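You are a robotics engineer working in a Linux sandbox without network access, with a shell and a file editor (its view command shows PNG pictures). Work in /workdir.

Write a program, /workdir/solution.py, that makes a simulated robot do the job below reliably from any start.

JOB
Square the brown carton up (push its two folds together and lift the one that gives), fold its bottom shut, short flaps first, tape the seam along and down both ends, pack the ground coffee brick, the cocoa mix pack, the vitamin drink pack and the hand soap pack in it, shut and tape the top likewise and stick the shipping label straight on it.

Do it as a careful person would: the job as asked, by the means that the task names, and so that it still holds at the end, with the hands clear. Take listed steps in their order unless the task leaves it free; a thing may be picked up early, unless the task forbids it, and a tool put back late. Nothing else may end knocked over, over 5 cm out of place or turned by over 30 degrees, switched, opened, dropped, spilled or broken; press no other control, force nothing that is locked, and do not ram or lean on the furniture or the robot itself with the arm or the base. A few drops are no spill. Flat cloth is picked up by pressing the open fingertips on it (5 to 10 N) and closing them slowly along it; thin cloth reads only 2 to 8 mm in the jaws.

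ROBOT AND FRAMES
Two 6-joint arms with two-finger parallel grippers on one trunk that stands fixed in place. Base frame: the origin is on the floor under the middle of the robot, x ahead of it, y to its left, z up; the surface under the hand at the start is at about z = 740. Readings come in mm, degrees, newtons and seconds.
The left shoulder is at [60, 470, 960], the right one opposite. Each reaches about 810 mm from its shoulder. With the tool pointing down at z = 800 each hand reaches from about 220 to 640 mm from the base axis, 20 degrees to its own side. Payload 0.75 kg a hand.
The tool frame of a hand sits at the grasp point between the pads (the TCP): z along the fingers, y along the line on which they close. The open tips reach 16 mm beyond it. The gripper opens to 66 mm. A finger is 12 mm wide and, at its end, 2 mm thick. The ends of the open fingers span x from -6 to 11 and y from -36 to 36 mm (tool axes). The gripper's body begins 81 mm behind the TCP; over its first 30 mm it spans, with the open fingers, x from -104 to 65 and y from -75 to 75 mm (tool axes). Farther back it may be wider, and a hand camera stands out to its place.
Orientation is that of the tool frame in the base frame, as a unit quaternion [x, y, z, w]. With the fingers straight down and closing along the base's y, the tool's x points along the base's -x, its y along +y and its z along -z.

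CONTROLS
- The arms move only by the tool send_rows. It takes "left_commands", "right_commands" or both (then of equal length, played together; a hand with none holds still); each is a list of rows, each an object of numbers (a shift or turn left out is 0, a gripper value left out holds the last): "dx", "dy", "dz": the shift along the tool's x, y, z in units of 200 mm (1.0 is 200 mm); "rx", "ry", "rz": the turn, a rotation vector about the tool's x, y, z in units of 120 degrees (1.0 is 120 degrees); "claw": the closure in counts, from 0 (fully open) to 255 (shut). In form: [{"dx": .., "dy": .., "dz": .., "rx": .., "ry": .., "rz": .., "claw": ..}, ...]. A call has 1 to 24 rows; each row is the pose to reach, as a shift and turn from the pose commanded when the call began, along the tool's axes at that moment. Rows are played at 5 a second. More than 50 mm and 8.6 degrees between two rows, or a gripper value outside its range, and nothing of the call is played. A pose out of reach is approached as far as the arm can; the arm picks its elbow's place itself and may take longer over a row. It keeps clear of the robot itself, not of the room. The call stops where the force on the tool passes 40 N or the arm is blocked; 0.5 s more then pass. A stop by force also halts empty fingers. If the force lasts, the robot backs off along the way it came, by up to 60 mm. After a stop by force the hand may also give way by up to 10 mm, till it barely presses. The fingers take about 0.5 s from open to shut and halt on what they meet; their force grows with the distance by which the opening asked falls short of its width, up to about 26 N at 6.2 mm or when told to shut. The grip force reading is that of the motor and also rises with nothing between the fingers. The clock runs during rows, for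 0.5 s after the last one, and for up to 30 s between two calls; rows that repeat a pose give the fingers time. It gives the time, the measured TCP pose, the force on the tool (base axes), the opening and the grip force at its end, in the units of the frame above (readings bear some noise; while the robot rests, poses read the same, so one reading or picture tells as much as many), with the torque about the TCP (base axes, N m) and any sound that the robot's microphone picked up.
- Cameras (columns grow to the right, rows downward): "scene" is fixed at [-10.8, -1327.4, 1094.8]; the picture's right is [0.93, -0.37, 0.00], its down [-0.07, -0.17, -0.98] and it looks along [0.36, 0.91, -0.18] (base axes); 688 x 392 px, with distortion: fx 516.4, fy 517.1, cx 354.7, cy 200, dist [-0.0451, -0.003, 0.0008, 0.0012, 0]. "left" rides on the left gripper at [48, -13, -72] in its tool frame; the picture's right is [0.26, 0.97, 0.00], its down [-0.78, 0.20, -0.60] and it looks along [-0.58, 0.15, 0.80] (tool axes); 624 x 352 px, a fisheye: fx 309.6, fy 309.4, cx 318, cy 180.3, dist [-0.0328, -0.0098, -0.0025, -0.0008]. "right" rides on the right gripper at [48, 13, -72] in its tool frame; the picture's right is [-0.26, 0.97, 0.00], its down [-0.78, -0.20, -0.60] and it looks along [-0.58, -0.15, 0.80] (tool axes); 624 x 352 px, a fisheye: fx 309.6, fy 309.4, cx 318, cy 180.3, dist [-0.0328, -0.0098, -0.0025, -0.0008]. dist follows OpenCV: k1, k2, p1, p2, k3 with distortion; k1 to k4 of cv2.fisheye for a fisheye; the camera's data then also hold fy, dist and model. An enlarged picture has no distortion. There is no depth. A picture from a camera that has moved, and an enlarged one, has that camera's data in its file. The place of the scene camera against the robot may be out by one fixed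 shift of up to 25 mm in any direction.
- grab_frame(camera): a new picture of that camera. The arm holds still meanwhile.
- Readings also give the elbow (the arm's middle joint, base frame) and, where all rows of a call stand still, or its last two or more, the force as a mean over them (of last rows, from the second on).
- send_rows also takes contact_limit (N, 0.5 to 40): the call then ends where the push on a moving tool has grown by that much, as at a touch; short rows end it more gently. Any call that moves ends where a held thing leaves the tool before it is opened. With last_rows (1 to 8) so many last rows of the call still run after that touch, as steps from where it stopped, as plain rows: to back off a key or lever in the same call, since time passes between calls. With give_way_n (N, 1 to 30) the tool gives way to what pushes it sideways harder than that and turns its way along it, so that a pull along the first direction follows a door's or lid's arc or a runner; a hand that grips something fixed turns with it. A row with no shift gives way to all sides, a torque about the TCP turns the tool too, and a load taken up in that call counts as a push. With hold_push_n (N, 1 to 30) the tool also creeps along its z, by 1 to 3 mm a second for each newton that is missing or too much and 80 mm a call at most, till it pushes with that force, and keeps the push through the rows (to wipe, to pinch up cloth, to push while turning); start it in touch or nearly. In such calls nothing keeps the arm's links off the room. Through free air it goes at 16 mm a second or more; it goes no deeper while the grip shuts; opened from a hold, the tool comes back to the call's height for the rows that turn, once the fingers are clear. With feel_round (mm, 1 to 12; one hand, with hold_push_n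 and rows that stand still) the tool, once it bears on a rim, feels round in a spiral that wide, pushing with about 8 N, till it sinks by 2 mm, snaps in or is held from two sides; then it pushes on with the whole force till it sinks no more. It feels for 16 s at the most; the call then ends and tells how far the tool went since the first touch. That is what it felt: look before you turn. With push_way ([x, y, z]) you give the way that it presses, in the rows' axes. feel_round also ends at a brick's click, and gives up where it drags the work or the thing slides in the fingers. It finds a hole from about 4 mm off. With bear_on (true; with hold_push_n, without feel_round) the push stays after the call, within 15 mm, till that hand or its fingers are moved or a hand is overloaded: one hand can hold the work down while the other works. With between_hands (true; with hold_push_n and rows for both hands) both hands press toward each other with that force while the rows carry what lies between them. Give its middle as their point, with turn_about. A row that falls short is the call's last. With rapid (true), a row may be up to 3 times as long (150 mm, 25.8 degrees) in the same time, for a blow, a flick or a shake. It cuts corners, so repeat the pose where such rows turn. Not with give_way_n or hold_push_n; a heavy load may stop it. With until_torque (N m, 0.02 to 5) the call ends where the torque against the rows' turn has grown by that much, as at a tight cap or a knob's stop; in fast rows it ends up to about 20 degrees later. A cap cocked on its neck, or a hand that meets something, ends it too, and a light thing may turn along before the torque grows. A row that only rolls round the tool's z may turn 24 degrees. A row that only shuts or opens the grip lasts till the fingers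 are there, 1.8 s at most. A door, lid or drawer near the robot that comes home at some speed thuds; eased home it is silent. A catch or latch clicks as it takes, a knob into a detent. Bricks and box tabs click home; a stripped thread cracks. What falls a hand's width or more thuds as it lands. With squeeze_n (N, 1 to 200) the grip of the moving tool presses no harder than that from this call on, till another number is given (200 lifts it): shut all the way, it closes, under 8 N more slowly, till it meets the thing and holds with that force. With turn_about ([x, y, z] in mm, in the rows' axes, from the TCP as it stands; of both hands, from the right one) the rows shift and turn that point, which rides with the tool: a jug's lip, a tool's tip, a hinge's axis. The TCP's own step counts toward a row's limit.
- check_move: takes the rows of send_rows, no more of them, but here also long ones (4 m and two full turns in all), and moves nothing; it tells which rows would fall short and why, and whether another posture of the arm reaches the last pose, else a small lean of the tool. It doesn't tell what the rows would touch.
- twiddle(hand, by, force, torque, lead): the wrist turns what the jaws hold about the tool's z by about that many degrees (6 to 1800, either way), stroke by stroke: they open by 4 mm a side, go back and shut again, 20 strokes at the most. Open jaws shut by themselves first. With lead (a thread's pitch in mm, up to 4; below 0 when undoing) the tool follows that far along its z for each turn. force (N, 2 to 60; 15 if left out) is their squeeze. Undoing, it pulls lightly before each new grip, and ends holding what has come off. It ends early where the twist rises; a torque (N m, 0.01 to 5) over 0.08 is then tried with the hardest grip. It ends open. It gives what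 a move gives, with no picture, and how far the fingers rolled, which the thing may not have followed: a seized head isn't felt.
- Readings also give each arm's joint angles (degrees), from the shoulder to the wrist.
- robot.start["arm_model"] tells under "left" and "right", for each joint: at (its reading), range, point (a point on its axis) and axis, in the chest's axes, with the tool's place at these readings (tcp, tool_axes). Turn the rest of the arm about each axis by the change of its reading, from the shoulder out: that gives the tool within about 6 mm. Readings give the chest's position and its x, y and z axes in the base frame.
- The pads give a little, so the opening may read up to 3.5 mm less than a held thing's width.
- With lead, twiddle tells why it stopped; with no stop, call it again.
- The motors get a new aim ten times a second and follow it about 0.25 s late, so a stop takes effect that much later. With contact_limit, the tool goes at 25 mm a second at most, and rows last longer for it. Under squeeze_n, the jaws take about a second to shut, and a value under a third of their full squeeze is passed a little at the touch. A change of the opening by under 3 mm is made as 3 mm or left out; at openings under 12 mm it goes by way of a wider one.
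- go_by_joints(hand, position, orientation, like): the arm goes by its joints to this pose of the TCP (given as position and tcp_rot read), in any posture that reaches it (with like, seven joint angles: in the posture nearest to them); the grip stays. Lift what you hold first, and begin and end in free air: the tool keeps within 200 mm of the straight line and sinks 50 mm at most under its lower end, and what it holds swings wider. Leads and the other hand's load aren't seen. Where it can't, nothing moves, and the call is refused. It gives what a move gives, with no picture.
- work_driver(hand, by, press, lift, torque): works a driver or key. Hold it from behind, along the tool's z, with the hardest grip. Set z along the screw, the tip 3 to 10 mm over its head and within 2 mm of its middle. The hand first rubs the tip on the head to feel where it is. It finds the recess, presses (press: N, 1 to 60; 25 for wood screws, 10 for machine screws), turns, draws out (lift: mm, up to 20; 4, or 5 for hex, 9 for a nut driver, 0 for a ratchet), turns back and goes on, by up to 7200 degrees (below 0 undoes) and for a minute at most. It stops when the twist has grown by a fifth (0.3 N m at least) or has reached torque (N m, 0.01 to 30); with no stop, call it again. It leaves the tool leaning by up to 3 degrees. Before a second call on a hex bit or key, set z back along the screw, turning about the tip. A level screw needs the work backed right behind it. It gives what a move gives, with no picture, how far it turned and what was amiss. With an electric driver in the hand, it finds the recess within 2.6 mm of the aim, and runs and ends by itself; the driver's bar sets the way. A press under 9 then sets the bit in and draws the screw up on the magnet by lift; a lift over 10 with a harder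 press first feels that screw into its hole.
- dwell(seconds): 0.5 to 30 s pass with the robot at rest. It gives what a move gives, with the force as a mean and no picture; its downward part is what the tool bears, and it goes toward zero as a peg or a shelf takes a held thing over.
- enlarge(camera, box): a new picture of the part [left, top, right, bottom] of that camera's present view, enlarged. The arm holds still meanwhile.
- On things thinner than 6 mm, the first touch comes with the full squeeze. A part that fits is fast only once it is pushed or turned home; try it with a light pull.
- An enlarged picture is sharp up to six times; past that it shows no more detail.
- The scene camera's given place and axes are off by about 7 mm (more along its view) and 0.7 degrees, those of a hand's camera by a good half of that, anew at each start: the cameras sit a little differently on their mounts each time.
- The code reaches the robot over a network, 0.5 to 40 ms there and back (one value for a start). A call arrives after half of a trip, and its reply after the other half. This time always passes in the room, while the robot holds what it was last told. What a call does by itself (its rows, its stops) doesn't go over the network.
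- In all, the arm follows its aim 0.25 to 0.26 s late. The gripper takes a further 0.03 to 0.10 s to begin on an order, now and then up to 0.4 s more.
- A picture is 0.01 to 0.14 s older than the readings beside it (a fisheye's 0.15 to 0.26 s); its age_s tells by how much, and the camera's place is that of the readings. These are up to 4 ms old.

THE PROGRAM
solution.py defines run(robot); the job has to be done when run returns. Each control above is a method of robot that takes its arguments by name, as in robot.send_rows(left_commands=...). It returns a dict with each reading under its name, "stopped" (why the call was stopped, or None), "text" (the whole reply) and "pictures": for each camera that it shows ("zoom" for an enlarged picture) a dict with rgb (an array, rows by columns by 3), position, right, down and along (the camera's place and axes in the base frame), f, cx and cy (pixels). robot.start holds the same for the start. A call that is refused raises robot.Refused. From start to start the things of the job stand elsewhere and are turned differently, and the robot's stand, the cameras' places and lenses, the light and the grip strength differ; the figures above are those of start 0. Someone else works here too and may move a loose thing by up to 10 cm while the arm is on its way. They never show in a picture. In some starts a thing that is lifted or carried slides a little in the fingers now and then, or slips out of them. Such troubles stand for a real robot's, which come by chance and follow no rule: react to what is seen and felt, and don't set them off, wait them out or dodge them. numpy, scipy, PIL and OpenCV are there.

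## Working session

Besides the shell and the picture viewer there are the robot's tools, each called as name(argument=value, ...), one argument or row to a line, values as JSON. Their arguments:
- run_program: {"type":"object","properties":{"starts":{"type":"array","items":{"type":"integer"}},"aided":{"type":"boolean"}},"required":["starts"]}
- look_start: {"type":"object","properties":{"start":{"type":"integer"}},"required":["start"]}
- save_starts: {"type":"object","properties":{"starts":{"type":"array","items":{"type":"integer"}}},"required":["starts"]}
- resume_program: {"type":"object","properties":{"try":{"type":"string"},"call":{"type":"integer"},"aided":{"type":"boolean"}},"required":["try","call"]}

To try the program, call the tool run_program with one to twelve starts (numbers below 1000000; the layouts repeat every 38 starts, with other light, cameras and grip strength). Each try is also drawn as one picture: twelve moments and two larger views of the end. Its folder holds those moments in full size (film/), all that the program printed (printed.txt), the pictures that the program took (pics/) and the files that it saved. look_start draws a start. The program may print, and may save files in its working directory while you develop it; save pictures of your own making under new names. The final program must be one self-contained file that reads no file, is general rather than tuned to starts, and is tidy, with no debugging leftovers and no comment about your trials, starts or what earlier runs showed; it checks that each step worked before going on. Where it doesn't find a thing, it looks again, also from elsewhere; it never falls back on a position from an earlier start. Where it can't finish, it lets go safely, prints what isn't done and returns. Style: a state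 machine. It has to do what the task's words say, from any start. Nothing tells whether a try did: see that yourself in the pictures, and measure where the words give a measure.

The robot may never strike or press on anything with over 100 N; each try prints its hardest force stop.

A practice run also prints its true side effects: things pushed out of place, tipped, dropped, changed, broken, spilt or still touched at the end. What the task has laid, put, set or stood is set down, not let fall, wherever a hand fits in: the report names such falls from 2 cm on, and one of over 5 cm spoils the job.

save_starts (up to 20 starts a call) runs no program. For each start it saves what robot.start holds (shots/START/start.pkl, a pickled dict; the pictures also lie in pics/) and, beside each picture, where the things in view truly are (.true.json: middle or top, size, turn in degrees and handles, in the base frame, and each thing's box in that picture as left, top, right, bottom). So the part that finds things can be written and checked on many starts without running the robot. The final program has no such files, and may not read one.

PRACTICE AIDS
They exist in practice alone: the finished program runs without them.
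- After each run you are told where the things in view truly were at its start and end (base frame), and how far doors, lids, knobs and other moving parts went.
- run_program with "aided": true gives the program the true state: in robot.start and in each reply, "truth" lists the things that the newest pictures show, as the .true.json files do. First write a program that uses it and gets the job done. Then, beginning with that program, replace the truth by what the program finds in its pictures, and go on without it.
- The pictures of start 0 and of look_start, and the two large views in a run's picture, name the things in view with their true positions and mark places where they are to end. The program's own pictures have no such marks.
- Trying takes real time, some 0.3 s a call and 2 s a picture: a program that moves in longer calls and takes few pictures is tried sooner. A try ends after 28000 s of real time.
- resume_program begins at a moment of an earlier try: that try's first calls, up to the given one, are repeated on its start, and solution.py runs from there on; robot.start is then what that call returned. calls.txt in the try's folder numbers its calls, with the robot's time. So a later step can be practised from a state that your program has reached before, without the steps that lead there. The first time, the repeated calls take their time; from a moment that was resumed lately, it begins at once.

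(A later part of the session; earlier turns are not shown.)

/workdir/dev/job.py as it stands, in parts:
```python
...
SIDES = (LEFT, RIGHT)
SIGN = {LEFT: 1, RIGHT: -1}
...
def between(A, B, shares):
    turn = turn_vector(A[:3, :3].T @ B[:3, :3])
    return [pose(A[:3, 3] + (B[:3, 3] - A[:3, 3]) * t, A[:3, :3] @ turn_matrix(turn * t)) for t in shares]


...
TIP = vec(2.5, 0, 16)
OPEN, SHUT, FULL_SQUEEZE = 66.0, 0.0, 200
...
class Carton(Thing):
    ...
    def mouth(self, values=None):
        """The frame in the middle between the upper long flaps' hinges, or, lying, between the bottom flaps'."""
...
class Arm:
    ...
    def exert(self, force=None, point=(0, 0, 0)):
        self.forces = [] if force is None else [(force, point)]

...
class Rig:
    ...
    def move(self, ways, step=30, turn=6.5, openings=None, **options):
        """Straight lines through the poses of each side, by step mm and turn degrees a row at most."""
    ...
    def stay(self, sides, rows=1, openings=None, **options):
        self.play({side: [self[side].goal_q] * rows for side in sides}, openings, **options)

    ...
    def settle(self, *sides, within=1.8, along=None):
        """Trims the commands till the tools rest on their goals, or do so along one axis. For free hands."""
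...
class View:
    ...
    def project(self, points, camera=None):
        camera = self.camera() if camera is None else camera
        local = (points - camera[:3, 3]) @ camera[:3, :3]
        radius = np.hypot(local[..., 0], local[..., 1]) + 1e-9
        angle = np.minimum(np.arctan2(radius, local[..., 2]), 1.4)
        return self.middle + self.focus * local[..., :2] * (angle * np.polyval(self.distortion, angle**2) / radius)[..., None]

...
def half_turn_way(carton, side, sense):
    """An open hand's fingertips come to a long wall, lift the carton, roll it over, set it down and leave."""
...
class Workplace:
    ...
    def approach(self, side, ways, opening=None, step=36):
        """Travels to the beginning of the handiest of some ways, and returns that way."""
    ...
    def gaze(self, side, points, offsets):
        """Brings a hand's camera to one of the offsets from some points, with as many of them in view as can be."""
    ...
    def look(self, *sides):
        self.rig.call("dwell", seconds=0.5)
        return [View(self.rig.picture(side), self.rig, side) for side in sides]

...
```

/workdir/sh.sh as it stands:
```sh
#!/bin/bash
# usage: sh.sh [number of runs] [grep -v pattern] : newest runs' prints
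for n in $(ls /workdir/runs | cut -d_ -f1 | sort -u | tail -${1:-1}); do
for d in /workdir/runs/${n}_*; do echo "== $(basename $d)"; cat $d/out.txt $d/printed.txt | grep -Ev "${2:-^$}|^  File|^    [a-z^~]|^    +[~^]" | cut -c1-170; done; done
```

```bash
cd /workdir && ./sh.sh | sed 's/ T\[.*//' | cut -c1-170; cat src/c_rig.py
```

```text
== 081_start13
0.3 from /workdir/runs/080_start13/ck/0282_TAPE_SEAM_t506.pkl
282 t=506 TAPE_SEAM
  285 roller [435,-396,76] true [441,-398,68] turn [-1,3,-1] lag[185,-257,-74] F[-6,-3,-5] w22 
  286 roller [150,4,47] true [153,8,42] turn [-1,3,0] lag[-1,2,7] F[-1,-1,-4] w22 
  287 roller [141,2,31] true [145,7,27] turn [-1,4,0] lag[2,1,-1] F[8,7,0] w22 
   aim 0.9480662449107815 -7.0
  290 roller [140,1,35] true [143,-1,30] turn [0,2,0] lag[0,-1,3] F[-7,-6,-8] w22 
   aim 0.9491945134165386 -1.0
  293 roller [146,0,-49] true [150,-1,-53] turn [0,1,0] lag[2,0,-1] F[7,5,-2] w22 
  294 roller [120,2,-47] true [126,0,-52] turn [0,1,1] lag[1,1,1] F[11,6,-2] w22 
   ! 295 heard: rip, rip
  295 roller [101,9,34] true [106,10,29] turn [0,2,0] lag[-10,7,3] F[-6,-6,-8] w22 
  296 roller [98,2,31] true [103,1,27] turn [0,1,0] lag[1,1,-1] F[7,5,-1] w22 
   aim 0.953206711138288 -3.0
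   ! 299 heard: rip, rip
  299 roller [65,3,17] true [69,-1,13] turn [0,0,0] lag[0,1,7] F[6,4,4] w22 
  300 l[-63,5,47] lag[1,-1,-1] F[1,-1,-3] w66 
  301 l[11,104,55] lag[-10,49,27] F[-7,3,-2] w0 
  302 l[21,54,30] lag[1,2,0] F[-7,4,-1] w0 
  303 l[20,53,4] lag[0,1,1] F[2,-2,18] w0 
   ! 304 heard: rip, rip, rip, rip
  304 roller [-120,1,8] true [-119,1,9] turn [0,0,0] lag[-3,1,0] F[0,4,-3] w22 
  305 roller [-135,3,9] true [-132,3,9] turn [0,1,0] lag[-3,2,1] F[0,4,-3] w22 
  306 roller [-143,2,-3] true [-139,2,-2] turn [0,0,0] lag[-2,2,3] F[0,0,-2] w22 
  307 roller [-124,5,0] true [-123,2,1] turn [0,0,-1] lag[-3,3,4] F[-5,0,1] w22 
  308 roller [-139,3,-11] true [-138,0,-9] turn [0,-1,-1] lag[-1,3,3] F[1,0,-2] w22 
   ! 309 heard: rip
  309 roller [-119,2,-9] true [-124,-3,-14] turn [0,-1,-3] lag[0,2,2] F[-6,5,-3] w23 
  310 roller [-118,0,-48] true [-124,-4,-52] turn [0,-1,-3] lag[2,1,0] F[-2,1,-2] w23 
   ! 311 heard: snap
  311 roller [-120,4,-47] true [-131,-4,-50] turn [0,-2,-4] lag[1,3,1] F[-4,1,-6] w23 
  312 roller [-155,4,81] true [-164,-1,78] turn [0,-1,-4] lag[-1,3,1] F[0,0,-6] w23 
  313 l[22,78,64] lag[2,0,0] F[-1,0,-3] w0 
313 t=569 PUT_GUN_BACK
  319 see tape g BAD 6/19 [0,-1,-4,0,0,-1] by [0,-1,-4,0,0,-1] err[4,14,14]
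324 t=588 CHECK_TAPE
  327 inspected [390,-83,-13,89,83,102,74,111] err [-8,2,1,1,-7,12,-17,21] tilt 90
   tape [np.float32(1.0), np.float32(0.81484), np.float32(1.0)]
336 t=608 TURN_OVER
  337 l[1,109,-86] lag[1,-1,-2] F[-6,3,2] w66 
  338 r[97,-53,229] lag[90,56,304] F[-1,0,0] w66 
  339 r[82,-158,-66] lag[77,-43,22] F[0,1,0] w66 
  340 r[1,-109,-87] lag[1,1,-3] F[1,2,2] w66 
  341 l[-3,109,-83] lag[-3,-1,1] F[5,-3,-2] w66 r[0,-110,-85] lag[0,0,-1] F[2,2,-2] w66 
  342 l[0,111,-84] lag[0,2,0] F[-5,2,2] w66 
  343 l[1,88,-85] lag[1,3,-1] F[-4,2,2] w66 r[-1,-85,-84] lag[-1,0,0] F[-2,-3,2] w66 
  344 l[0,85,-84] lag[0,0,0] F[-4,9,1] w66 r[-2,-83,-84] lag[-2,2,0] F[-3,-10,1] w66 
  345 l[-8,70,35] lag[-8,-9,0] F[0,0,2] w66 r[-4,-75,36] lag[-4,3,1] F[0,1,2] w66 
  346 l[-4,71,43] lag[-4,-8,3] F[5,-1,-1] w66 r[0,-75,41] lag[1,3,0] F[1,0,-3] w66 
  347 l[-7,72,41] lag[-7,-7,0] F[4,0,-2] w66 r[-4,-75,43] lag[-4,4,3] F[3,2,-4] w66 
   ! 348 stopped in row 14 (right hand): the force on the tool passed its limit at 45 N (the readings are from after the stop); the command
  348 l[4,64,11] lag[0,0,0] F[0,0,1] w66 r[6,-61,9] lag[0,0,0] F[0,-2,4] w66 
   ~~~~~~~~^^^^^^^^^^^^^^^^^^^^^^^^^^^^^^^^^^^^^^^^^^^^^^^^^^^^^^^^
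job.Stopped: stopped in row 14 (right hand): the force on the tool passed its limit at 45 N (the readings are from after the stop); the commanded pose is now the measured


# ---------------------------------------------------------------------------------------------
# The arms
# ---------------------------------------------------------------------------------------------

STIFFNESS = vec(2.8, 4.5, 4.3, 0.9, 1.45, 0.25)     # N m for a degree
FRICTION = vec(0.17, 0.38, 0.29, 0.12, 0.22, 0.17)  # degrees by which a joint trails its command
LOADED_FRICTION = vec(0, 1.68, 0.69, 0, 0, 0)       # and how much more for each metre of the wrist's lever
SAG = np.array([[0, 1.21, 0, 0, 0, 0],              # degrees for each metre of the lever of elbow, wrist and TCP
                [0, 1.43, 1.23, 0, 0, 0],
                [0, 1.08, 0, 2.6, 1.35, 0]])
ROW_LENGTH, ROW_TURN, ROW_JOINT_TURN, ROWS_PER_CALL = 49.0, 8.5, 10.0, 24
SWEEP = vec(8, 8, 6, 3, 4, 2)                       # about how many mm the hand moves for a degree
ROOM = 24.0                                         # kept between a travelling hand and all else


class Stopped(Trouble):
    """The robot ended a move early."""


def tool_pose(side, q, errors):
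    """The true tool pose; errors: six joint offsets, the shoulder's shift, the camera's shift and turn."""
    return shift(forward(side, q + errors[:6]), errors[6:9])


def camera_pose(side, q, errors):
    return tool_pose(side, q, errors) @ nominal_mount(side) @ pose(errors[9:12], turn_matrix(errors[12:15]))


class Arm:
    """What is known of one arm: its readings, its errors and what it was last told."""

    def __init__(self, side, reply):
        self.side = side
        self.errors = np.zeros(15)
        self.trim = np.zeros(6)     # added to the joint goals so that the arm comes to rest on them
        self.drift = np.zeros(6)    # the way each joint last turned, -1 to 1
        self.forces = []            # (force, point of the tool) that the arm is to exert
        self.held = None            # what it carries
        self.opening = OPEN
        self.card = (0.22, 0.32)    # the carton's colour in this hand's camera
        self.read(reply)
        self.rest_here()

    def read(self, reply):
        side = self.side
        self.reported = pose(reply[side + "_position"], Rotation.from_quat(reply[side + "_tcp_rot"]).as_matrix())
        q = np.delete(np.array(reply[side + "_joint angles"], float), 2)
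        J = np.radians(jacobian(side, q)[:3])
        miss = self.reported[:3, 3] - forward(side, q)[:3, 3]
        self.q = q + np.clip(J.T @ np.linalg.solve(J @ J.T + np.eye(3), miss), -0.1, 0.1)
        self.force = np.array(reply.get(side + "_mean force", reply[side + "_wrist_force"]), float)
        self.width = reply[side + "_grip_width"]

    def rest_here(self):
        """Takes the present pose for the commanded one, as the robot does after a stop."""
        self.commanded = self.reported
        self.goal_q = self.q.copy()
        self.aimed_q = self.goal_q + self.trim

    def tool(self, q=None):
        return tool_pose(self.side, self.q if q is None else q, self.errors)

    def goal(self):
        return self.tool(self.goal_q)

    def lag(self):
        return self.tool()[:3, 3] - self.goal()[:3, 3]

    def exert(self, force=None, point=(0, 0, 0)):
        self.forces = [] if force is None else [(force, point)]

    def postures(self, M):
        return [q - self.errors[:6] for q in inverse(self.side, shift(M, -self.errors[6:9]))]

    def follow(self, poses, q):
        """The joint angles for a row of poses, each as near as can be to those before."""
        track = []
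        for M in poses:
            options = [q + wrap(option - q) for option in self.postures(M)]
            if not options:
                raise Trouble(f"the {self.side} arm cannot reach {M[:3, 3].round()}")
            q = min(options, key=lambda option: np.abs(option - q).sum())
            if joint_margin(q) < 2:
                raise Trouble(f"the {self.side} arm meets a joint's limit at {M[:3, 3].round()}")
            track.append(q)
        return track

    def command(self, q):
        """The pose to command so that the soft joints come to q and exert the wanted forces."""
        aimed = q + self.trim
        self.drift = np.clip(self.drift + (aimed - self.aimed_q) / 0.12, -1, 1)
        self.goal_q, self.aimed_q = q, aimed
        M, joints, axes = links(self.side, q + self.errors[:6])

        def torques(force, place):
            return (np.cross(place - joints, force) * axes).sum(1) / 1000

        levers = np.array([torques(Z, place) for place in (joints[2], joints[3], M[:3, 3])])
        loads = [(held.thing.weight * Z, at(held.in_tool(), held.thing.centre)) for held in [self.held] if held]
        bends = (SAG * levers).sum(0) + sum(torques(force, at(M, point)) / STIFFNESS for force, point in self.forces + loads)
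        return forward(self.side, aimed + bends + self.drift * (FRICTION + LOADED_FRICTION * np.abs(levers[1])))

    def posture_for(self, way):
        """The best joint angles to begin a way with, and how awkward the way is; None if it cannot be gone."""
        poses, options = dense(way), []
        for q in self.postures(way[0]):
            try:
                track = np.array([q] + self.follow(poses, q))
            except Trouble:
                continue
            strains = (15 - min(joint_margin(q) for q in track), np.abs(np.diff(track, axis=0)).max() - 20,
                       max(reach(self.side, M) for M in poses) - 550, 16 - np.abs(track[:, 4]).min())
            options.append((np.abs(q - self.goal_q).sum() / 4 + np.maximum(strains, 0) @ (10, 3, 2, 6), q))
        return min(options, key=lambda option: option[0], default=None)

    def body(self, opening=None):
        """The boxes of the hand and of what it carries, in the tool's frame."""
        carried = [(inv(self.tool()) @ place, half) for place, half in self.held.boxes()] if self.held else []
        return hand_boxes(np.eye(4), self.opening if opening is None else opening) + carried

    def forearm(self, q):
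        return links(self.side, q + self.errors[:6])[1][2:4] + self.errors[6:9]

    def boxes(self):
        return [(self.tool() @ place, half) for place, half in self.body()] + [rod(*self.forearm(self.q), 38)]

    def route(self, goal, obstacles, opening=None):
        """Postures that lead to the goal with room to spare; only near its ends may a route pass closer."""
        start, points = self.goal_q, skin(self.body(opening) + self.body(), 25)

        def room(q):
            forearm = np.linspace(*self.forearm(q), 8)
            return min(clearance(at(self.tool(q), points), obstacles, 40), clearance(forearm, obstacles, 80) - 40)

        def raised(q, height):
            options = self.postures(shift(self.tool(q), height * Z))
            return min(options, key=lambda option: np.abs(option - q).sum(), default=q - height / 8 * np.eye(6)[1])

        def shortfall(corners, bearable):
            track = np.concatenate([np.linspace(a, b, 2 + int(np.abs(b - a) @ SWEEP / 30))
                                    for a, b in zip(corners, corners[1:])])
            worst = 0
            for q in track[rng.permutation(len(track))]:
                wanted = min([ROOM] + [gap - 3 + np.abs(q - end) @ SWEEP / 8 for end, gap in ends])
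                worst = max(worst, wanted - room(q) if joint_margin(q) > 2 else 1e3)
                if worst >= bearable:
                    break
            return worst

        rng, ends = np.random.default_rng(1), [(q, room(q)) for q in (start, goal)]
        routes = [[]] + [[raised(start, a), raised(goal, b)] for a in (0, 60, 140, 240) for b in (0, 60, 140, 240)]
        for _ in range(60):
            via = start + (goal - start) * rng.random(6) + rng.normal((0, -20, -5, 0, 0, 0), (18, 15, 20, 25, 25, 25))
            routes.append([raised(start, rng.uniform(0, 150)), via, raised(goal, rng.uniform(0, 150))])
        routes.sort(key=lambda vias: (np.abs(np.diff([start] + vias + [goal], axis=0)) @ SWEEP).sum())
        best, least = None, ROOM / 2
        for vias in routes:
            missing = shortfall([start] + vias + [goal], least)
            if missing < least:
                best, least = vias + [goal], missing
            if least == 0:
                break
        if best is None:
            raise Trouble(f"the {self.side} arm has no free way to {self.tool(goal)[:3, 3].round()}")
        return best


def other(side):
    return RIGHT if side == LEFT else LEFT


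def listed(poses):
    return poses if isinstance(poses, list) else [poses]


class Rig:
    """Moves the two arms in true base coordinates."""

    def __init__(self, robot):
        self.robot = robot
        self.arms = {side: Arm(side, robot.start) for side in SIDES}
        self.heard = []

    def __getitem__(self, side):
        return self.arms[side]

    def call(self, name, **arguments):
        try:
            reply = getattr(self.robot, name)(**arguments)
        except self.robot.Refused as refusal:
            raise Trouble(f"{name} was refused: {refusal}") from refusal
        if "left_position" in reply:
            for arm in self.arms.values():
                arm.read(reply)
        self.heard += [line for line in reply["text"].split("\n") if line.startswith("heard")]
        return reply

    def wake(self, side):
        """A short move by joints, after which the commanded pose is known."""
        arm = self[side]
        M = shift(arm.reported, 10 * Z)
        self.call("go_by_joints", hand=side, position=M[:3, 3].tolist(), like=np.insert(arm.q, 2, 0).tolist(),
                  orientation=Rotation.from_matrix(M[:3, :3]).as_quat().tolist())
        arm.rest_here()
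        arm.commanded = M

    def play(self, tracks, openings=None, **options):
        """Plays joint goals, one a row. An opening is one value or a list with one for each row."""
        count = max(len(track) for track in tracks.values())
        steps = {side: [] for side in tracks}
        last = {side: self[side].commanded for side in tracks}
        row, short = 0, False
        while row < count or short:
            short = False
            for side, track in tracks.items():
                M = self[side].command(track[min(row, len(track) - 1)])
                length, turn = gap_between(last[side], M)
                excess = max(length / ROW_LENGTH, turn / ROW_TURN)
                if excess > 1:
                    M, short = between(last[side], M, [1 / excess])[0], True
                wanted = listed((openings or {}).get(side, [None]))
                steps[side].append((M, wanted[min(row, len(wanted) - 1)]))
                last[side] = M
            row += 1
        for first in range(0, row, ROWS_PER_CALL):
            self.send({side: steps[side][first:first + ROWS_PER_CALL] for side in tracks}, options)

    def send(self, steps, options):
        commands = {}
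        for side, poses in steps.items():
            arm, rows = self[side], []
            for M, opening in poses:
                D = inv(arm.commanded) @ M
                row = dict(zip(("dx", "dy", "dz", "rx", "ry", "rz"),
                               np.r_[D[:3, 3] / 200, turn_vector(D[:3, :3]) / 120].tolist()))
                if opening is not None:
                    arm.opening = float(np.clip(opening, SHUT, OPEN))
                    row["claw"] = 255 * (1 - arm.opening / OPEN)
                rows.append(row)
            commands[side + "_commands"] = rows
        reply = self.call("send_rows", **commands, **options)
        for side, poses in steps.items():
            self[side].commanded = poses[-1][0]
            if reply["stopped"]:
                self[side].rest_here()
        if reply["stopped"]:
            raise Stopped(reply["stopped"])

    def move(self, ways, step=30, turn=6.5, openings=None, **options):
        """Straight lines through the poses of each side, by step mm and turn degrees a row at most."""
        ways = {side: listed(way) for side, way in ways.items()}
        tracks = {side: [self[side].goal_q] for side in ways}
        for leg in range(max(len(way) for way in ways.values())):
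            ends = {side: (self[side].tool(tracks[side][-1]), way[min(leg, len(way) - 1)]) for side, way in ways.items()}
            gaps = np.array([gap_between(*pair) for pair in ends.values()])
            count = max(1, math.ceil((gaps / (step, turn)).max() - 1e-3))
            for _ in range(3):
                shares = np.arange(1, count + 1) / count
                legs = {side: self[side].follow(between(*ends[side], shares), tracks[side][-1]) for side in ways}
                fastest = max(np.abs(np.diff([tracks[side][-1]] + legs[side], axis=0)).max() for side in ways)
                if fastest < 1.5 * ROW_JOINT_TURN:
                    break
                count *= 2
            for side in ways:
                tracks[side] += legs[side]
        self.play({side: track[1:] for side, track in tracks.items()}, openings, **options)

    def swing(self, routes, step=36, openings=None):
        """Straight lines in joint space through the postures of each side."""
        fine, rows = {}, {}
        for side, route in routes.items():
            corners = [self[side].goal_q] + list(route)
            fine[side] = np.concatenate([np.linspace(a, b, 25) for a, b in zip(corners, corners[1:])])
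            tools = [self[side].tool(q) for q in fine[side]]
            costs = np.array([gap_between(A, B) for A, B in zip(tools, tools[1:])]) / (step, step / 5)
            joints = np.abs(np.diff(fine[side], axis=0)).max(1) / ROW_JOINT_TURN
            rows[side] = np.r_[0, np.cumsum(np.maximum(costs.max(1), joints) + 1e-9)]
        count = max(1, math.ceil(max(r[-1] for r in rows.values())))
        shares = np.arange(1, count + 1) / count
        self.play({side: list(np.column_stack([np.interp(shares * rows[side][-1], rows[side], joint)
                                               for joint in fine[side].T])) for side in routes}, openings)

    def travel(self, side, q, obstacles, opening=None, step=36):
        route = self[side].route(q, obstacles + self[other(side)].boxes(), opening)
        self.swing({side: route}, step, None if opening is None else {side: opening})

    def stay(self, sides, rows=1, openings=None, **options):
        self.play({side: [self[side].goal_q] * rows for side in sides}, openings, **options)

    def grip(self, side, opening, rows=2, **options):
        self.stay([side], rows, {side: opening}, **options)

    def settle(self, *sides, within=1.8, along=None):
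        """Trims the commands till the tools rest on their goals, or do so along one axis. For free hands."""
        weights = vec(1, 1, 1, 150, 150, 150)
        for _ in range(3 if along is None else 7):
            off = []
            for side in sides:
                arm = self[side]
                now, goal = arm.tool(), arm.goal()
                length, turn = gap_between(now, goal)
                miss = np.r_[-arm.lag(), np.radians(turn_vector(goal[:3, :3] @ now[:3, :3].T))]
                if along is not None:
                    length, turn, miss = abs(miss[:3] @ along), 0, np.r_[along * (miss[:3] @ along), 0, 0, 0]
                if length > within or turn > within / 1.5:
                    J = jacobian(side, arm.goal_q) * weights[:, None]
                    change = np.degrees(np.linalg.solve(J.T @ J + 30**2 * np.eye(6), J.T @ (miss * weights)))
                    arm.trim = np.clip(arm.trim + 0.8 * change, -4, 4)
                    off.append(side)
            if not off:
                return
            self.stay(off)

    def picture(self, side):
        return self.call("grab_frame", camera=side)["pictures"][side]
```

View /workdir/runs/081_start13/film.png

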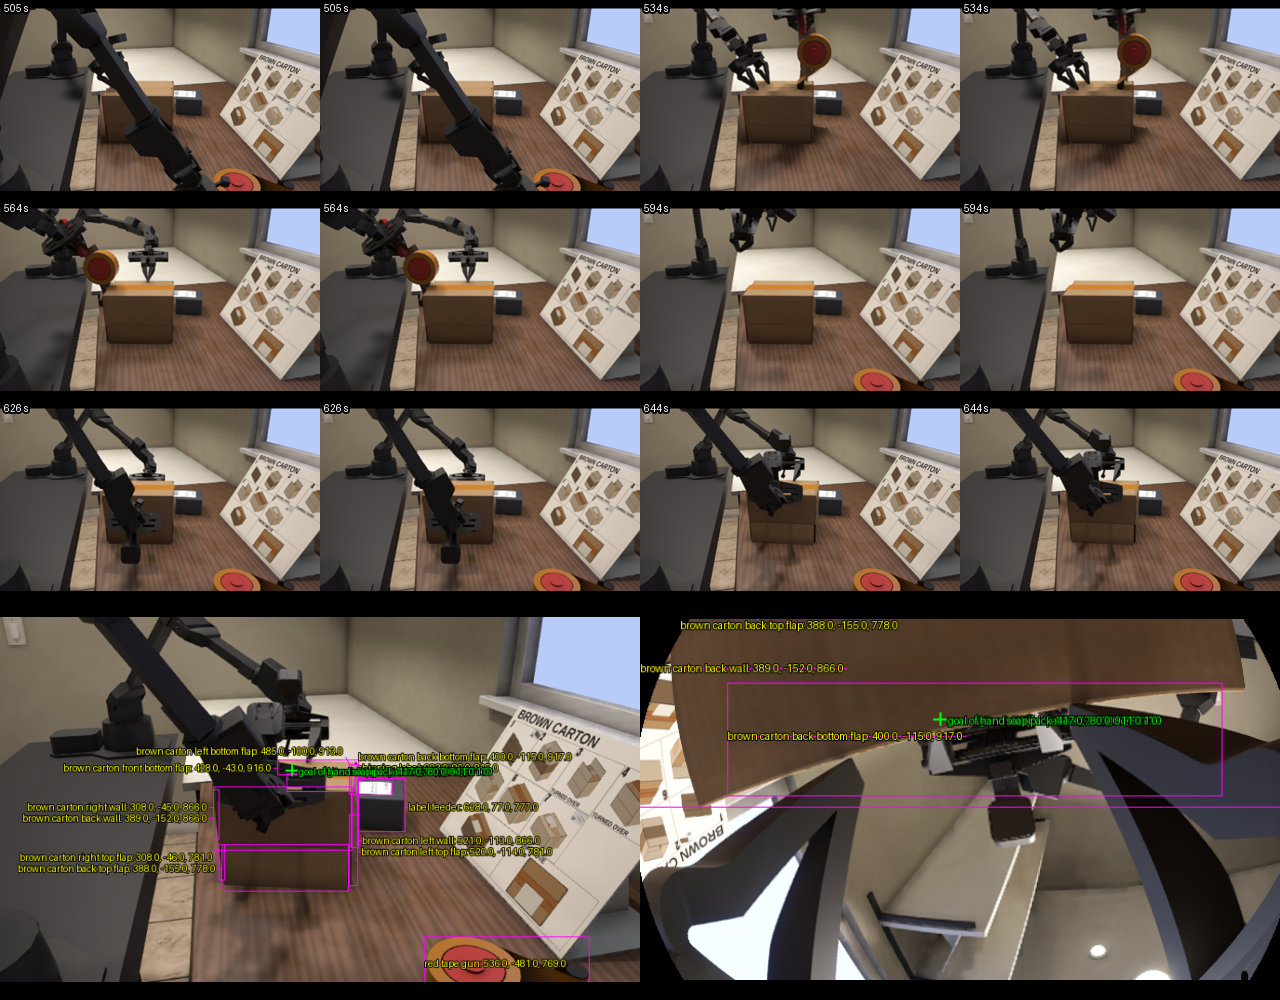

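```bash
cd /workdir && ./sh.sh | tail -14 | cut -c1-230; grep -n -i -A22 "def .*half\|def .*flip\|def .*over" dev/steps.py | head -80; grep -n "TIP" src/a_geometry.py
```

```text
  338 r[97,-53,229] lag[90,56,304] F[-1,0,0] w66  T[419,-11,866] yaw 166 tilt 90 bB90 bT1 fB90 fT-1 lB90 lW88 rB90
  339 r[82,-158,-66] lag[77,-43,22] F[0,1,0] w66  T[419,-11,866] yaw 166 tilt 90 bB90 bT1 fB90 fT-1 lB90 lW88 rB90
  340 r[1,-109,-87] lag[1,1,-3] F[1,2,2] w66  T[419,-11,866] yaw 166 tilt 90 bB90 bT1 fB90 fT-1 lB90 lW88 rB90
  341 l[-3,109,-83] lag[-3,-1,1] F[5,-3,-2] w66 r[0,-110,-85] lag[0,0,-1] F[2,2,-2] w66  T[419,-11,866] yaw 166 tilt 90 bB90 bT1 fB90 fT-1 lB90 lW88 rB90
  342 l[0,111,-84] lag[0,2,0] F[-5,2,2] w66  T[419,-11,866] yaw 166 tilt 90 bB90 bT1 fB90 fT-1 lB90 lW88 rB90
  343 l[1,88,-85] lag[1,3,-1] F[-4,2,2] w66 r[-1,-85,-84] lag[-1,0,0] F[-2,-3,2] w66  T[419,-11,866] yaw 166 tilt 90 bB90 bT1 fB90 fT-1 lB90 lW88 rB90
  344 l[0,85,-84] lag[0,0,0] F[-4,9,1] w66 r[-2,-83,-84] lag[-2,2,0] F[-3,-10,1] w66  T[419,-12,866] yaw 166 tilt 90 bB90 bT1 fB90 fT-1 lB90 lW88 rB90
  345 l[-8,70,35] lag[-8,-9,0] F[0,0,2] w66 r[-4,-75,36] lag[-4,3,1] F[0,1,2] w66  T[418,-13,866] yaw 165 tilt 90 bB90 bT2 fB90 fT-1 lB90 lW88 rB90
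  346 l[-4,71,43] lag[-4,-8,3] F[5,-1,-1] w66 r[0,-75,41] lag[1,3,0] F[1,0,-3] w66  T[436,-20,866] yaw 162 tilt 90 bB90 bT1 fB90 fT-1 lB90 lW88 rB90
  347 l[-7,72,41] lag[-7,-7,0] F[4,0,-2] w66 r[-4,-75,43] lag[-4,4,3] F[3,2,-4] w66  T[436,-20,866] yaw 162 tilt 90 bB90 bT1 fB90 fT-1 lB90 lW88 rB90
   ! 348 stopped in row 14 (right hand): the force on the tool passed its limit at 45 N (the readings are from after the stop); the command
  348 l[4,64,11] lag[0,0,0] F[0,0,1] w66 r[6,-61,9] lag[0,0,0] F[0,-2,4] w66  T[440,-7,865] yaw 162 tilt 90 bB90 bT-4 fB90 fT-1 lB90 lW88 rB90
   ~~~~~~~~^^^^^^^^^^^^^^^^^^^^^^^^^^^^^^^^^^^^^^^^^^^^^^^^^^^^^^^^
job.Stopped: stopped in row 14 (right hand): the force on the tool passed its limit at 45 N (the readings are from after the stop); the commanded pose is now the measured
209:TIP = vec(2.5, 0, 16)
```

```bash
cd /workdir && cat src/a_geometry.py | sed -n 1,281p | grep -v '^\s*$' | sed -n 1,230p | cut -c1-170 | grep -A14 "^def leant\|^def placed\|^def finger_boxes\|^def hand_boxes\|^def reach"; cat src/b_things.py | sed -n 60,217p
```

```text
def leant(toward, angle, x):
    """Fingers down, with the hand's body leant toward a level direction."""
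    s, c = sincos(angle)
    return aim(-s * unit(toward) - c * Z, x)
def placed(point, R, tool_point):
    """The tool pose with orientation R that puts a point of the tool at the given place."""
    return pose(point - R @ tool_point, R)
def gap_between(A, B):
    cosine = (np.trace(A[:3, :3].T @ B[:3, :3]) - 1) / 2
    return norm(A[:3, 3] - B[:3, 3]), math.degrees(math.acos(min(1.0, max(-1.0, cosine))))
def between(A, B, shares):
    turn = turn_vector(A[:3, :3].T @ B[:3, :3])
    return [pose(A[:3, 3] + (B[:3, 3] - A[:3, 3]) * t, A[:3, :3] @ turn_matrix(turn * t)) for t in shares]
def dense(way, step=25, turn=10):
    """Poses in small steps along a way of straight lines."""
    poses = way[:1]
    for A, B in zip(way, way[1:]):
        count = max(1, math.ceil(max(np.divide(gap_between(A, B), (step, turn)))))
        poses += between(A, B, np.arange(1, count + 1) / count)
--
def reach(side, M):
    """How far the wrist is from the shoulder."""
    return norm(M[:3, 3] - WRIST_TO_TCP * M[:3, 2] - SHOULDER[side])
def nominal_mount(side):
    s = SIGN[side]
    return pose((48, -13 * s, -72), aim(vec(-0.58, 0.15 * s, 0.8), vec(0.26 * s, 0.97, 0)))
def finger_boxes(M, opening, spare=0.0):
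    sections = (((16, 0), (-6, 11), 7), ((0, -20), (-12, 15), 15), ((-20, -40), (-17, 20), 28),
                ((-40, -81), (-22, 24), 35))
    return [box(M, (x[0] - spare, x[1] + spare), (s * (opening / 2 - spare), s * (opening / 2 + thick + spare)),
                (z[0] + spare, z[1])) for s in (-1, 1) for z, x, thick in sections]
def hand_boxes(M, opening):
    return finger_boxes(M, opening) + [
        box(M, (-30, 30), (-75, 75), (-81, -108)),      # rail
        box(M, (-104, -30), (-23, 23), (-81, -138)),    # housing
        box(M, (30, 65), (-26, 26), (-62, -111)),       # camera
        box(M, (-38, 38), (-38, 38), (-108, -225))]     # wrist
    period, hand, squeeze = 180, LEFT, 12

    def __init__(self, name, tint, size):
        super().__init__(0, 0, 0)
        self.name, self.tint, self.size = name, tint, size
        self.thickness, self.opening = size[1], min(OPEN, size[1] + 14)
        self.floor, self.packed = TABLE, False

    @property
    def top(self):
        return self.floor + self.size[2]

    def frame(self, values=None):
        return flat_pose(*(self.values if values is None else values), self.floor)

    def parts(self, values):
        return [part(self.frame(values), span(self.size[0]), span(self.size[1]), (0, self.size[2]), "solid", self.tint)]


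class Feeder(Thing):
    """The label feeder. Its frame is under the label's middle, with x from the free end into the feeder."""

    name, tint, top, period = "label feeder", "white", TABLE + 75.5, 180
    LABEL = (114, 76)

    def __init__(self):
        super().__init__(0, 0, 0)
        self.has_label = True

    def parts(self, values):
        M = self.frame(values)
        label = part(M, span(self.LABEL[0]), span(self.LABEL[1]), (75, 75.5), "sheet", self.tint)
        return [part(M, (-33, 85), span(120), (0, 74))] + [label] * self.has_label


class Gun(Thing):
    """The tape gun. Its frame is in the roller's middle, with x from the handle toward the roller."""

    name, tint, top = "tape gun", "red", TABLE + 52
    hand, squeeze, thickness, opening = RIGHT, FULL_SQUEEZE, 22, 42
    weight, centre = 4.1, vec(-125, 48, 0)

    def __init__(self):
        super().__init__(0, 0, 0)

    def frame(self, values=None):
        return flat_pose(*(self.values if values is None else values), TABLE + 29)

    def parts(self, values):
        M = self.frame(values)
        roll = M @ pose((-104, 60, 0))
        return [part(roll, span(76), span(76), (22, 24), "disc", self.tint),
                part(M, (-293, -165), (22.5, 44.5), span(16), "solid", self.tint),
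                part(roll, span(100), span(100), (-29, 22)),
                part(M, (-50, 11), (-11, 30), span(56))]


class Carton(Thing):
    """The carton. Its values: x, y, yaw, the angle between its walls, and the inward angles of the four upper flaps.

    Lying, its frame is under the front wall's middle, with x toward the fold that gives and y toward the top
    flaps. Standing, it is under the carton's middle, with x along the seam, away from the robot.
    """

    name, tint, top, period = "carton", "card", TABLE + 10, 180
    LENGTH, WIDTH, HEIGHT, FLAP, BOARD = 220, 150, 101, 76, 3.6
    WALL, FAR, NEAR, LEFT_FLAP, RIGHT_FLAP = 3, 4, 5, 6, 7
    LONG_FLAP = {LEFT: LEFT_FLAP, RIGHT: RIGHT_FLAP}

    def __init__(self):
        super().__init__(0, 0, 0, 2, 0, 0, 0, 0)
        self.stance = "flat"    # then "tube" (lying), "upturned" (standing on its top flaps) and "upright"

    def lies(self):
        return self.stance in ("flat", "tube")

    def rim(self):
        """The height of the upper long flaps' hinges over the table."""
        return self.HEIGHT + (2.5 if self.stance == "upright" else self.FLAP)

    def mouth(self, values=None):
        """The frame in the middle between the upper long flaps' hinges, or, lying, between the bottom flaps'."""
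        values = self.values if values is None else values
        if not self.lies():
            return self.frame(values) @ pose(self.rim() * Z)
        s, c = sincos(values[self.WALL])
        middle = (c * self.WIDTH / 2, -self.HEIGHT / 2, self.BOARD + s * self.WIDTH / 2)
        return self.frame(values) @ pose(middle, rot(X, 90))

    def doubt(self):
        return np.r_[40, 40, 20, {"flat": [0] * 5, "tube": [20] + [0] * 4}.get(self.stance, [8] + [20] * 4)]

    def hinges(self, values=None):
        """For each upper flap, its hinge's frame (x along it, y inward, z up) and its wall's length."""
        values = self.values if values is None else values
        s, c = sincos(values[self.WALL])
        along, across, mouth = X * self.LENGTH / 2, vec(c, s, 0) * self.WIDTH / 2, self.mouth(values)
        sides = {self.FAR: (along - 4 * Z, across), self.NEAR: (-along - 4 * Z, -across),
                 self.LEFT_FLAP: (across, -along), self.RIGHT_FLAP: (-across, along)}
        return {flap: (mouth @ pose(middle, aim(Z, half)) @ pose(-self.BOARD / 2 * Y), 2 * norm(half))
                for flap, (middle, half) in sides.items()}

    def flap(self, flap, angle=None):
        """An upper flap's frame, at its present or at another angle: x along its hinge, z toward its edge."""
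        return self.hinges()[flap][0] @ pose(R=rot(X, -(self.values[flap] if angle is None else angle)))

    def moved(self, spot, stance=None, wall=None, flaps=None):
        """The carton as it would be at another spot (x, y, yaw) or in another shape."""
        twin = self.changed(np.r_[spot, self.values[self.WALL] if wall is None else wall,
                                  self.values[self.FAR:] if flaps is None else flaps])
        twin.stance = stance or self.stance
        return twin

    def centred(self, middle, yaw):
        """The flat carton with the middle of its outline at this place."""
        return self.moved((*(middle[:2] - rot(Z, yaw)[:2, 0] * self.WIDTH / 2), yaw))

    def reversed(self):
        """The flat carton that has the same outline, but lies the other way round."""
        return self.centred(self.middle(), wrap(self.values[2] + 180))

    def parts(self, values):
        parts, board = [], span(self.BOARD)
        for flap, (hinge, length) in self.hinges(values).items():
            height = self.HEIGHT - (0 if length > self.WIDTH + 1 else 8)
            upper = hinge @ pose(R=rot(X, -values[flap]))
            lower = hinge @ pose(-height * Z, rot(X, 90 if self.stance == "upright" else 0))
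            parts += [part(hinge, span(length), board, (-height, 0), "sheet", self.tint),
                      part(upper, span(length - 6), board, (0, self.FLAP), "sheet", self.tint),
                      part(lower, span(length - 6), board, (-self.FLAP, 0), "sheet", self.tint)]
        return parts


class Held(Thing):
    """A thing in a hand. Its values are the shift and turn, in the tool's frame, by which it has slid."""

    def __init__(self, thing, arm, taken):
        super().__init__(*np.zeros(6))
        self.thing, self.arm, self.name, self.tint = thing.changed(thing.values), arm, thing.name, thing.tint
        self.taken = taken

    def in_tool(self, values=None):
        values = self.values if values is None else values
        return pose(values[:3], turn_matrix(values[3:])) @ self.taken

    def frame(self, values=None):
        return self.arm.tool() @ self.in_tool(values)

    def hand_for(self, M):
        """The tool pose that brings the thing's frame to M."""
        return M @ inv(self.in_tool())

    def parts(self, values):
        M = self.frame(values) @ inv(self.thing.frame())
        return [p._replace(place=M @ p.place) for p in self.thing.parts(self.thing.values)]

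    def doubt(self):
        return vec(8, 2, 8, 3, 10, 3)
```

```bash
cd /workdir; grep -n -A16 "def clamps" dev/steps.py; ls runs/051*; cat runs/051*/out.txt | tail -32 | cut -c1-220
```

```text
67:def clamps(C,sgx,pitch,gap,up=1):
68-    """C: frame at the clamp axis (x=u,y=v); up: housing up (1) or down"""
69-    out={}
70-    for k,sg in ((L,1),(R_,-1)):
71-        s,c=sc(pitch); z=-sg*c*Y-s*Z; R=aimx(z,-up*Z); t=np.array([-6. if up*pitch>0 else 11. if pitch else 0,0,16])
72-        if abs(pitch)<1: t=np.array([2.5,0,16])
73-        M=T(sg*(78.7+gap)*Y,R)@T(-np.array([2.5,0,16]))
74-        out[k]=C@shift(M,sg*Y*(8.5*abs(s)))
75-    return out
76-def claw(w): return float(np.clip(255*(1-w/66),0,255))
77-def settle(b,**W):
78-    for i in range(2):
79-        e={k:M[:3,3]-b.pose(k)[:3,3] for k,M in W.items()}
80-        if DRY or max(np.linalg.norm(x) for x in e.values())<2: break
81-        for k in e: b.mem['bias'+k]=b.mem.get('bias'+k,0)+e[k]
82-        b.move(**W)
83-    print('   settle',i,{k[0]:(b.mem.get('bias'+k),M[:3,3]-b.pose(k)[:3,3]) for k,M in W.items()})
calls.txt
film
film.png
hist.pkl
out.txt
pics
printed.txt
solution.py
v_229_z.png
v_234_z.png
v_242_z.png
v_245_z.png
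v_251_z.png
v_255_z.png
   plan right (39, 16, array([-21, -10, 126,  25,  44, 136]), array([-21,  23, 137, 111,  18,  44]))
   ! 223 ['stopped in row 12 (right hand): the held thing left the tool; the commanded pose is now the measured one']
   ! 224 ['stopped in row 8 (right hand): the force on the tool passed its limit at 42 N (the readings are from after the stop); the commanded pose is now the measured one']
   ! 225 ['stopped in row 2 (right hand): the force on the tool passed its limit at 47 N (the readings are from after the stop); the commanded pose is now the measured one']
   ! 226 []
   ! 227 []
    red tape gun  {'centre': [439.0, -518.0, 769.0], 'size': [307.0, 125.0, 58.0], 'yaw': 6.0, 'tilt': 0, 'foot_top_z': [740.0, 798.0], 'handles': [[348.0, -545.0, 769.0]]}
[ 587.7 -551.6  769. ]
   plan left (24, 6, array([34, 22, 94, 67, 53, 82]), array([  29,   24,  101,   88,   60, -119]))
   ! 230 []
   plan right (15, 4, array([  4,  -1, 127,  69,  65,  63]), array([  -4,    5,  132,   82,   76, -135]))
   ! 231 []
   ! 232 []
233 beside l[396  -2 817] F[-4  3  2] w66 r[ 369 -222  824] F[-3 -2  1] w66 | [396.0, -35.0, 866.0] 173.0 90 bB=90 bT=1 fB=90 fT=-1? lB=90 lT=-0? lW=88 rB=90 rT=-0
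   ! 235 []
   ! 236 []
237 clamp l[391 -28 815] F[-3 12  2] w66 r[ 373 -194  822] F[-4 -9  1] w66 | [396.0, -35.0, 866.0] 173.0 90 bB=90 bT=1 fB=90 fT=-1? lB=90 lT=-0? lW=88 rB=90 rT=-0
   ! 238 []
239 lift l[391 -28 861] F[ 0  9 -3] w66 r[ 371 -194  874] F[ -2 -10  -2] w66 | [396.0, -35.0, 866.0] 173.0 89 bB=90 bT=1 fB=90 fT=-1? lB=90 lT=-0? lW=88 rB=90 rT=-0
   ! 240 []
241 level l[394 -33 923] F[-2 10  2] w66 r[ 373 -188  930] F[ 0 -8  2] w66 | [396.0, -35.0, 893.0] 173.0 89 bB=90 bT=1 fB=90 fT=-1? lB=90 lT=-0 lW=88 rB=90 rT=-0?
   ! 243 []
244 90 l[401 -33 928] F[ 0 13  2] w66 r[ 374 -189  929] F[ -1 -12  -7] w66 | [428.0, -40.0, 930.0] -158.0 88 bB=90 bT=1 fB=90 fT=-1 lB=90 lT=-0? lW=88 rB=90 rT=-0?
   ! 246 []
247 180 l[390 -34 926] F[ 3 10 -2] w66 r[ 375 -191  932] F[  3 -11  -3] w66 | [390.0, -33.0, 955.0] -8.0 86 bB=90 bT=1 fB=90 fT=-1 lB=90 lT=-0? lW=88 rB=90 rT=-0?
   ! 248 []
   ! 249 []
250 down l[391 -32 819] F[-3 11  3] w66 r[ 374 -190  826] F[-4 -8  2] w66 | [400.0, -36.0, 792.0] -7.0 90 bB=90 bT=1 fB=90 fT=2 lB=90 lT=-0 lW=88 rB=90 rT=1?
   ! 252 []
   ! 253 []
254 off l[403  57 945] F[ 3 -2 -1] w66 r[ 359 -279  959] F[ 0  1 -3] w66 | [400.0, -36.0, 792.0] -7.0 90 bB=90 bT=1 fB=90 fT=2 lB=90? lT=-0 lW=88 rB=90? rT=1
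```

```bash
cd /workdir
cat > dev/trial.py <<'E'
from job import *
def shot(s,side,point,offsets,name):
    s.gaze(side,np.array([point,point+1.]),offsets); v=s.look(side)[0]; p=v.project(point)
    b=[int(np.clip(p[0]-90,0,444)),int(np.clip(p[1]-60,0,232))]; r=s.rig.robot.enlarge(camera=side,box=b+[b[0]+180,b[1]+120]); cv2.imwrite(f'v_{name}.png',r['pictures']['zoom']['rgb'][...,::-1])
def half_turn(self):
        rig, carton = self.rig, self.carton
        ways = {side: half_turn_way(carton, side, -1) for side in SIDES}
        for side in SIDES:
            self.approach(side, [ways[side]], OPEN)
        rig.settle(*SIDES)
        rig.move({side: way[1] for side, way in ways.items()}, 8)
        for side in SIDES:
            rig[side].exert(-14 * SIGN[side] * carton.mouth()[:3, 1], TIP)
        rig.stay(SIDES, 2)
        for t in (.25,.5,1): rig.move({side: between(way[1],way[2],[t])[0] for side, way in ways.items()}, 12, 4)
        for t in (.33,.66,1): rig.move({side: between(way[2],way[3],[t])[0] for side, way in ways.items()}, 12, 4)
        for k in (5,7,9,10): rig.move({side: way[k-1:k+1] for side, way in ways.items()}, 12, 5)
        raise SystemError
def patch(Dev): Dev.half_turn=half_turn
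E
cat dev/exp.py | head -40
```

```text
"""Practice harness round job.Job: checkpoints, logs of the views, comparison with the truth."""
import pickle, time, os, glob, importlib
import job
from job import *
np.set_printoptions(precision=1,suppress=True,linewidth=190)
class Spy:
    def __init__(s,robot,n=0,truth=None):
        s.robot=robot; s.n=n; s.start=robot.start; s.Refused=robot.Refused; s.truth=truth or {}; s.fresh=set(); s.pics={}; s.clock=robot.start.get('clock',0); s.note(robot.start)
    def note(s,r):
        if 'truth' in r:
            for t in r['truth']: s.truth[t['name']]=t
            s.fresh={t['name'] for t in r['truth']}
        s.clock=r.get('clock',s.clock)
    def __getattr__(s,name):
        def f(**kw):
            s.n+=1; r=getattr(s.robot,name)(**kw); s.note(r); s.pics.update(r.get('pictures') or {})
            for l in r['text'].split('\n'):
                if l.startswith(('stopped','heard')) or 'out of reach' in l or 'itself' in l: print(f'   ! {s.n} {l[:130]}')
            return r
        return f
def snapshot(j):
    spy=j.rig.robot; j.rig.robot=None; b=pickle.dumps((j,spy.truth)); j.rig.robot=spy; return b
def run(robot):
    import dev
    dev.run(robot)
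```

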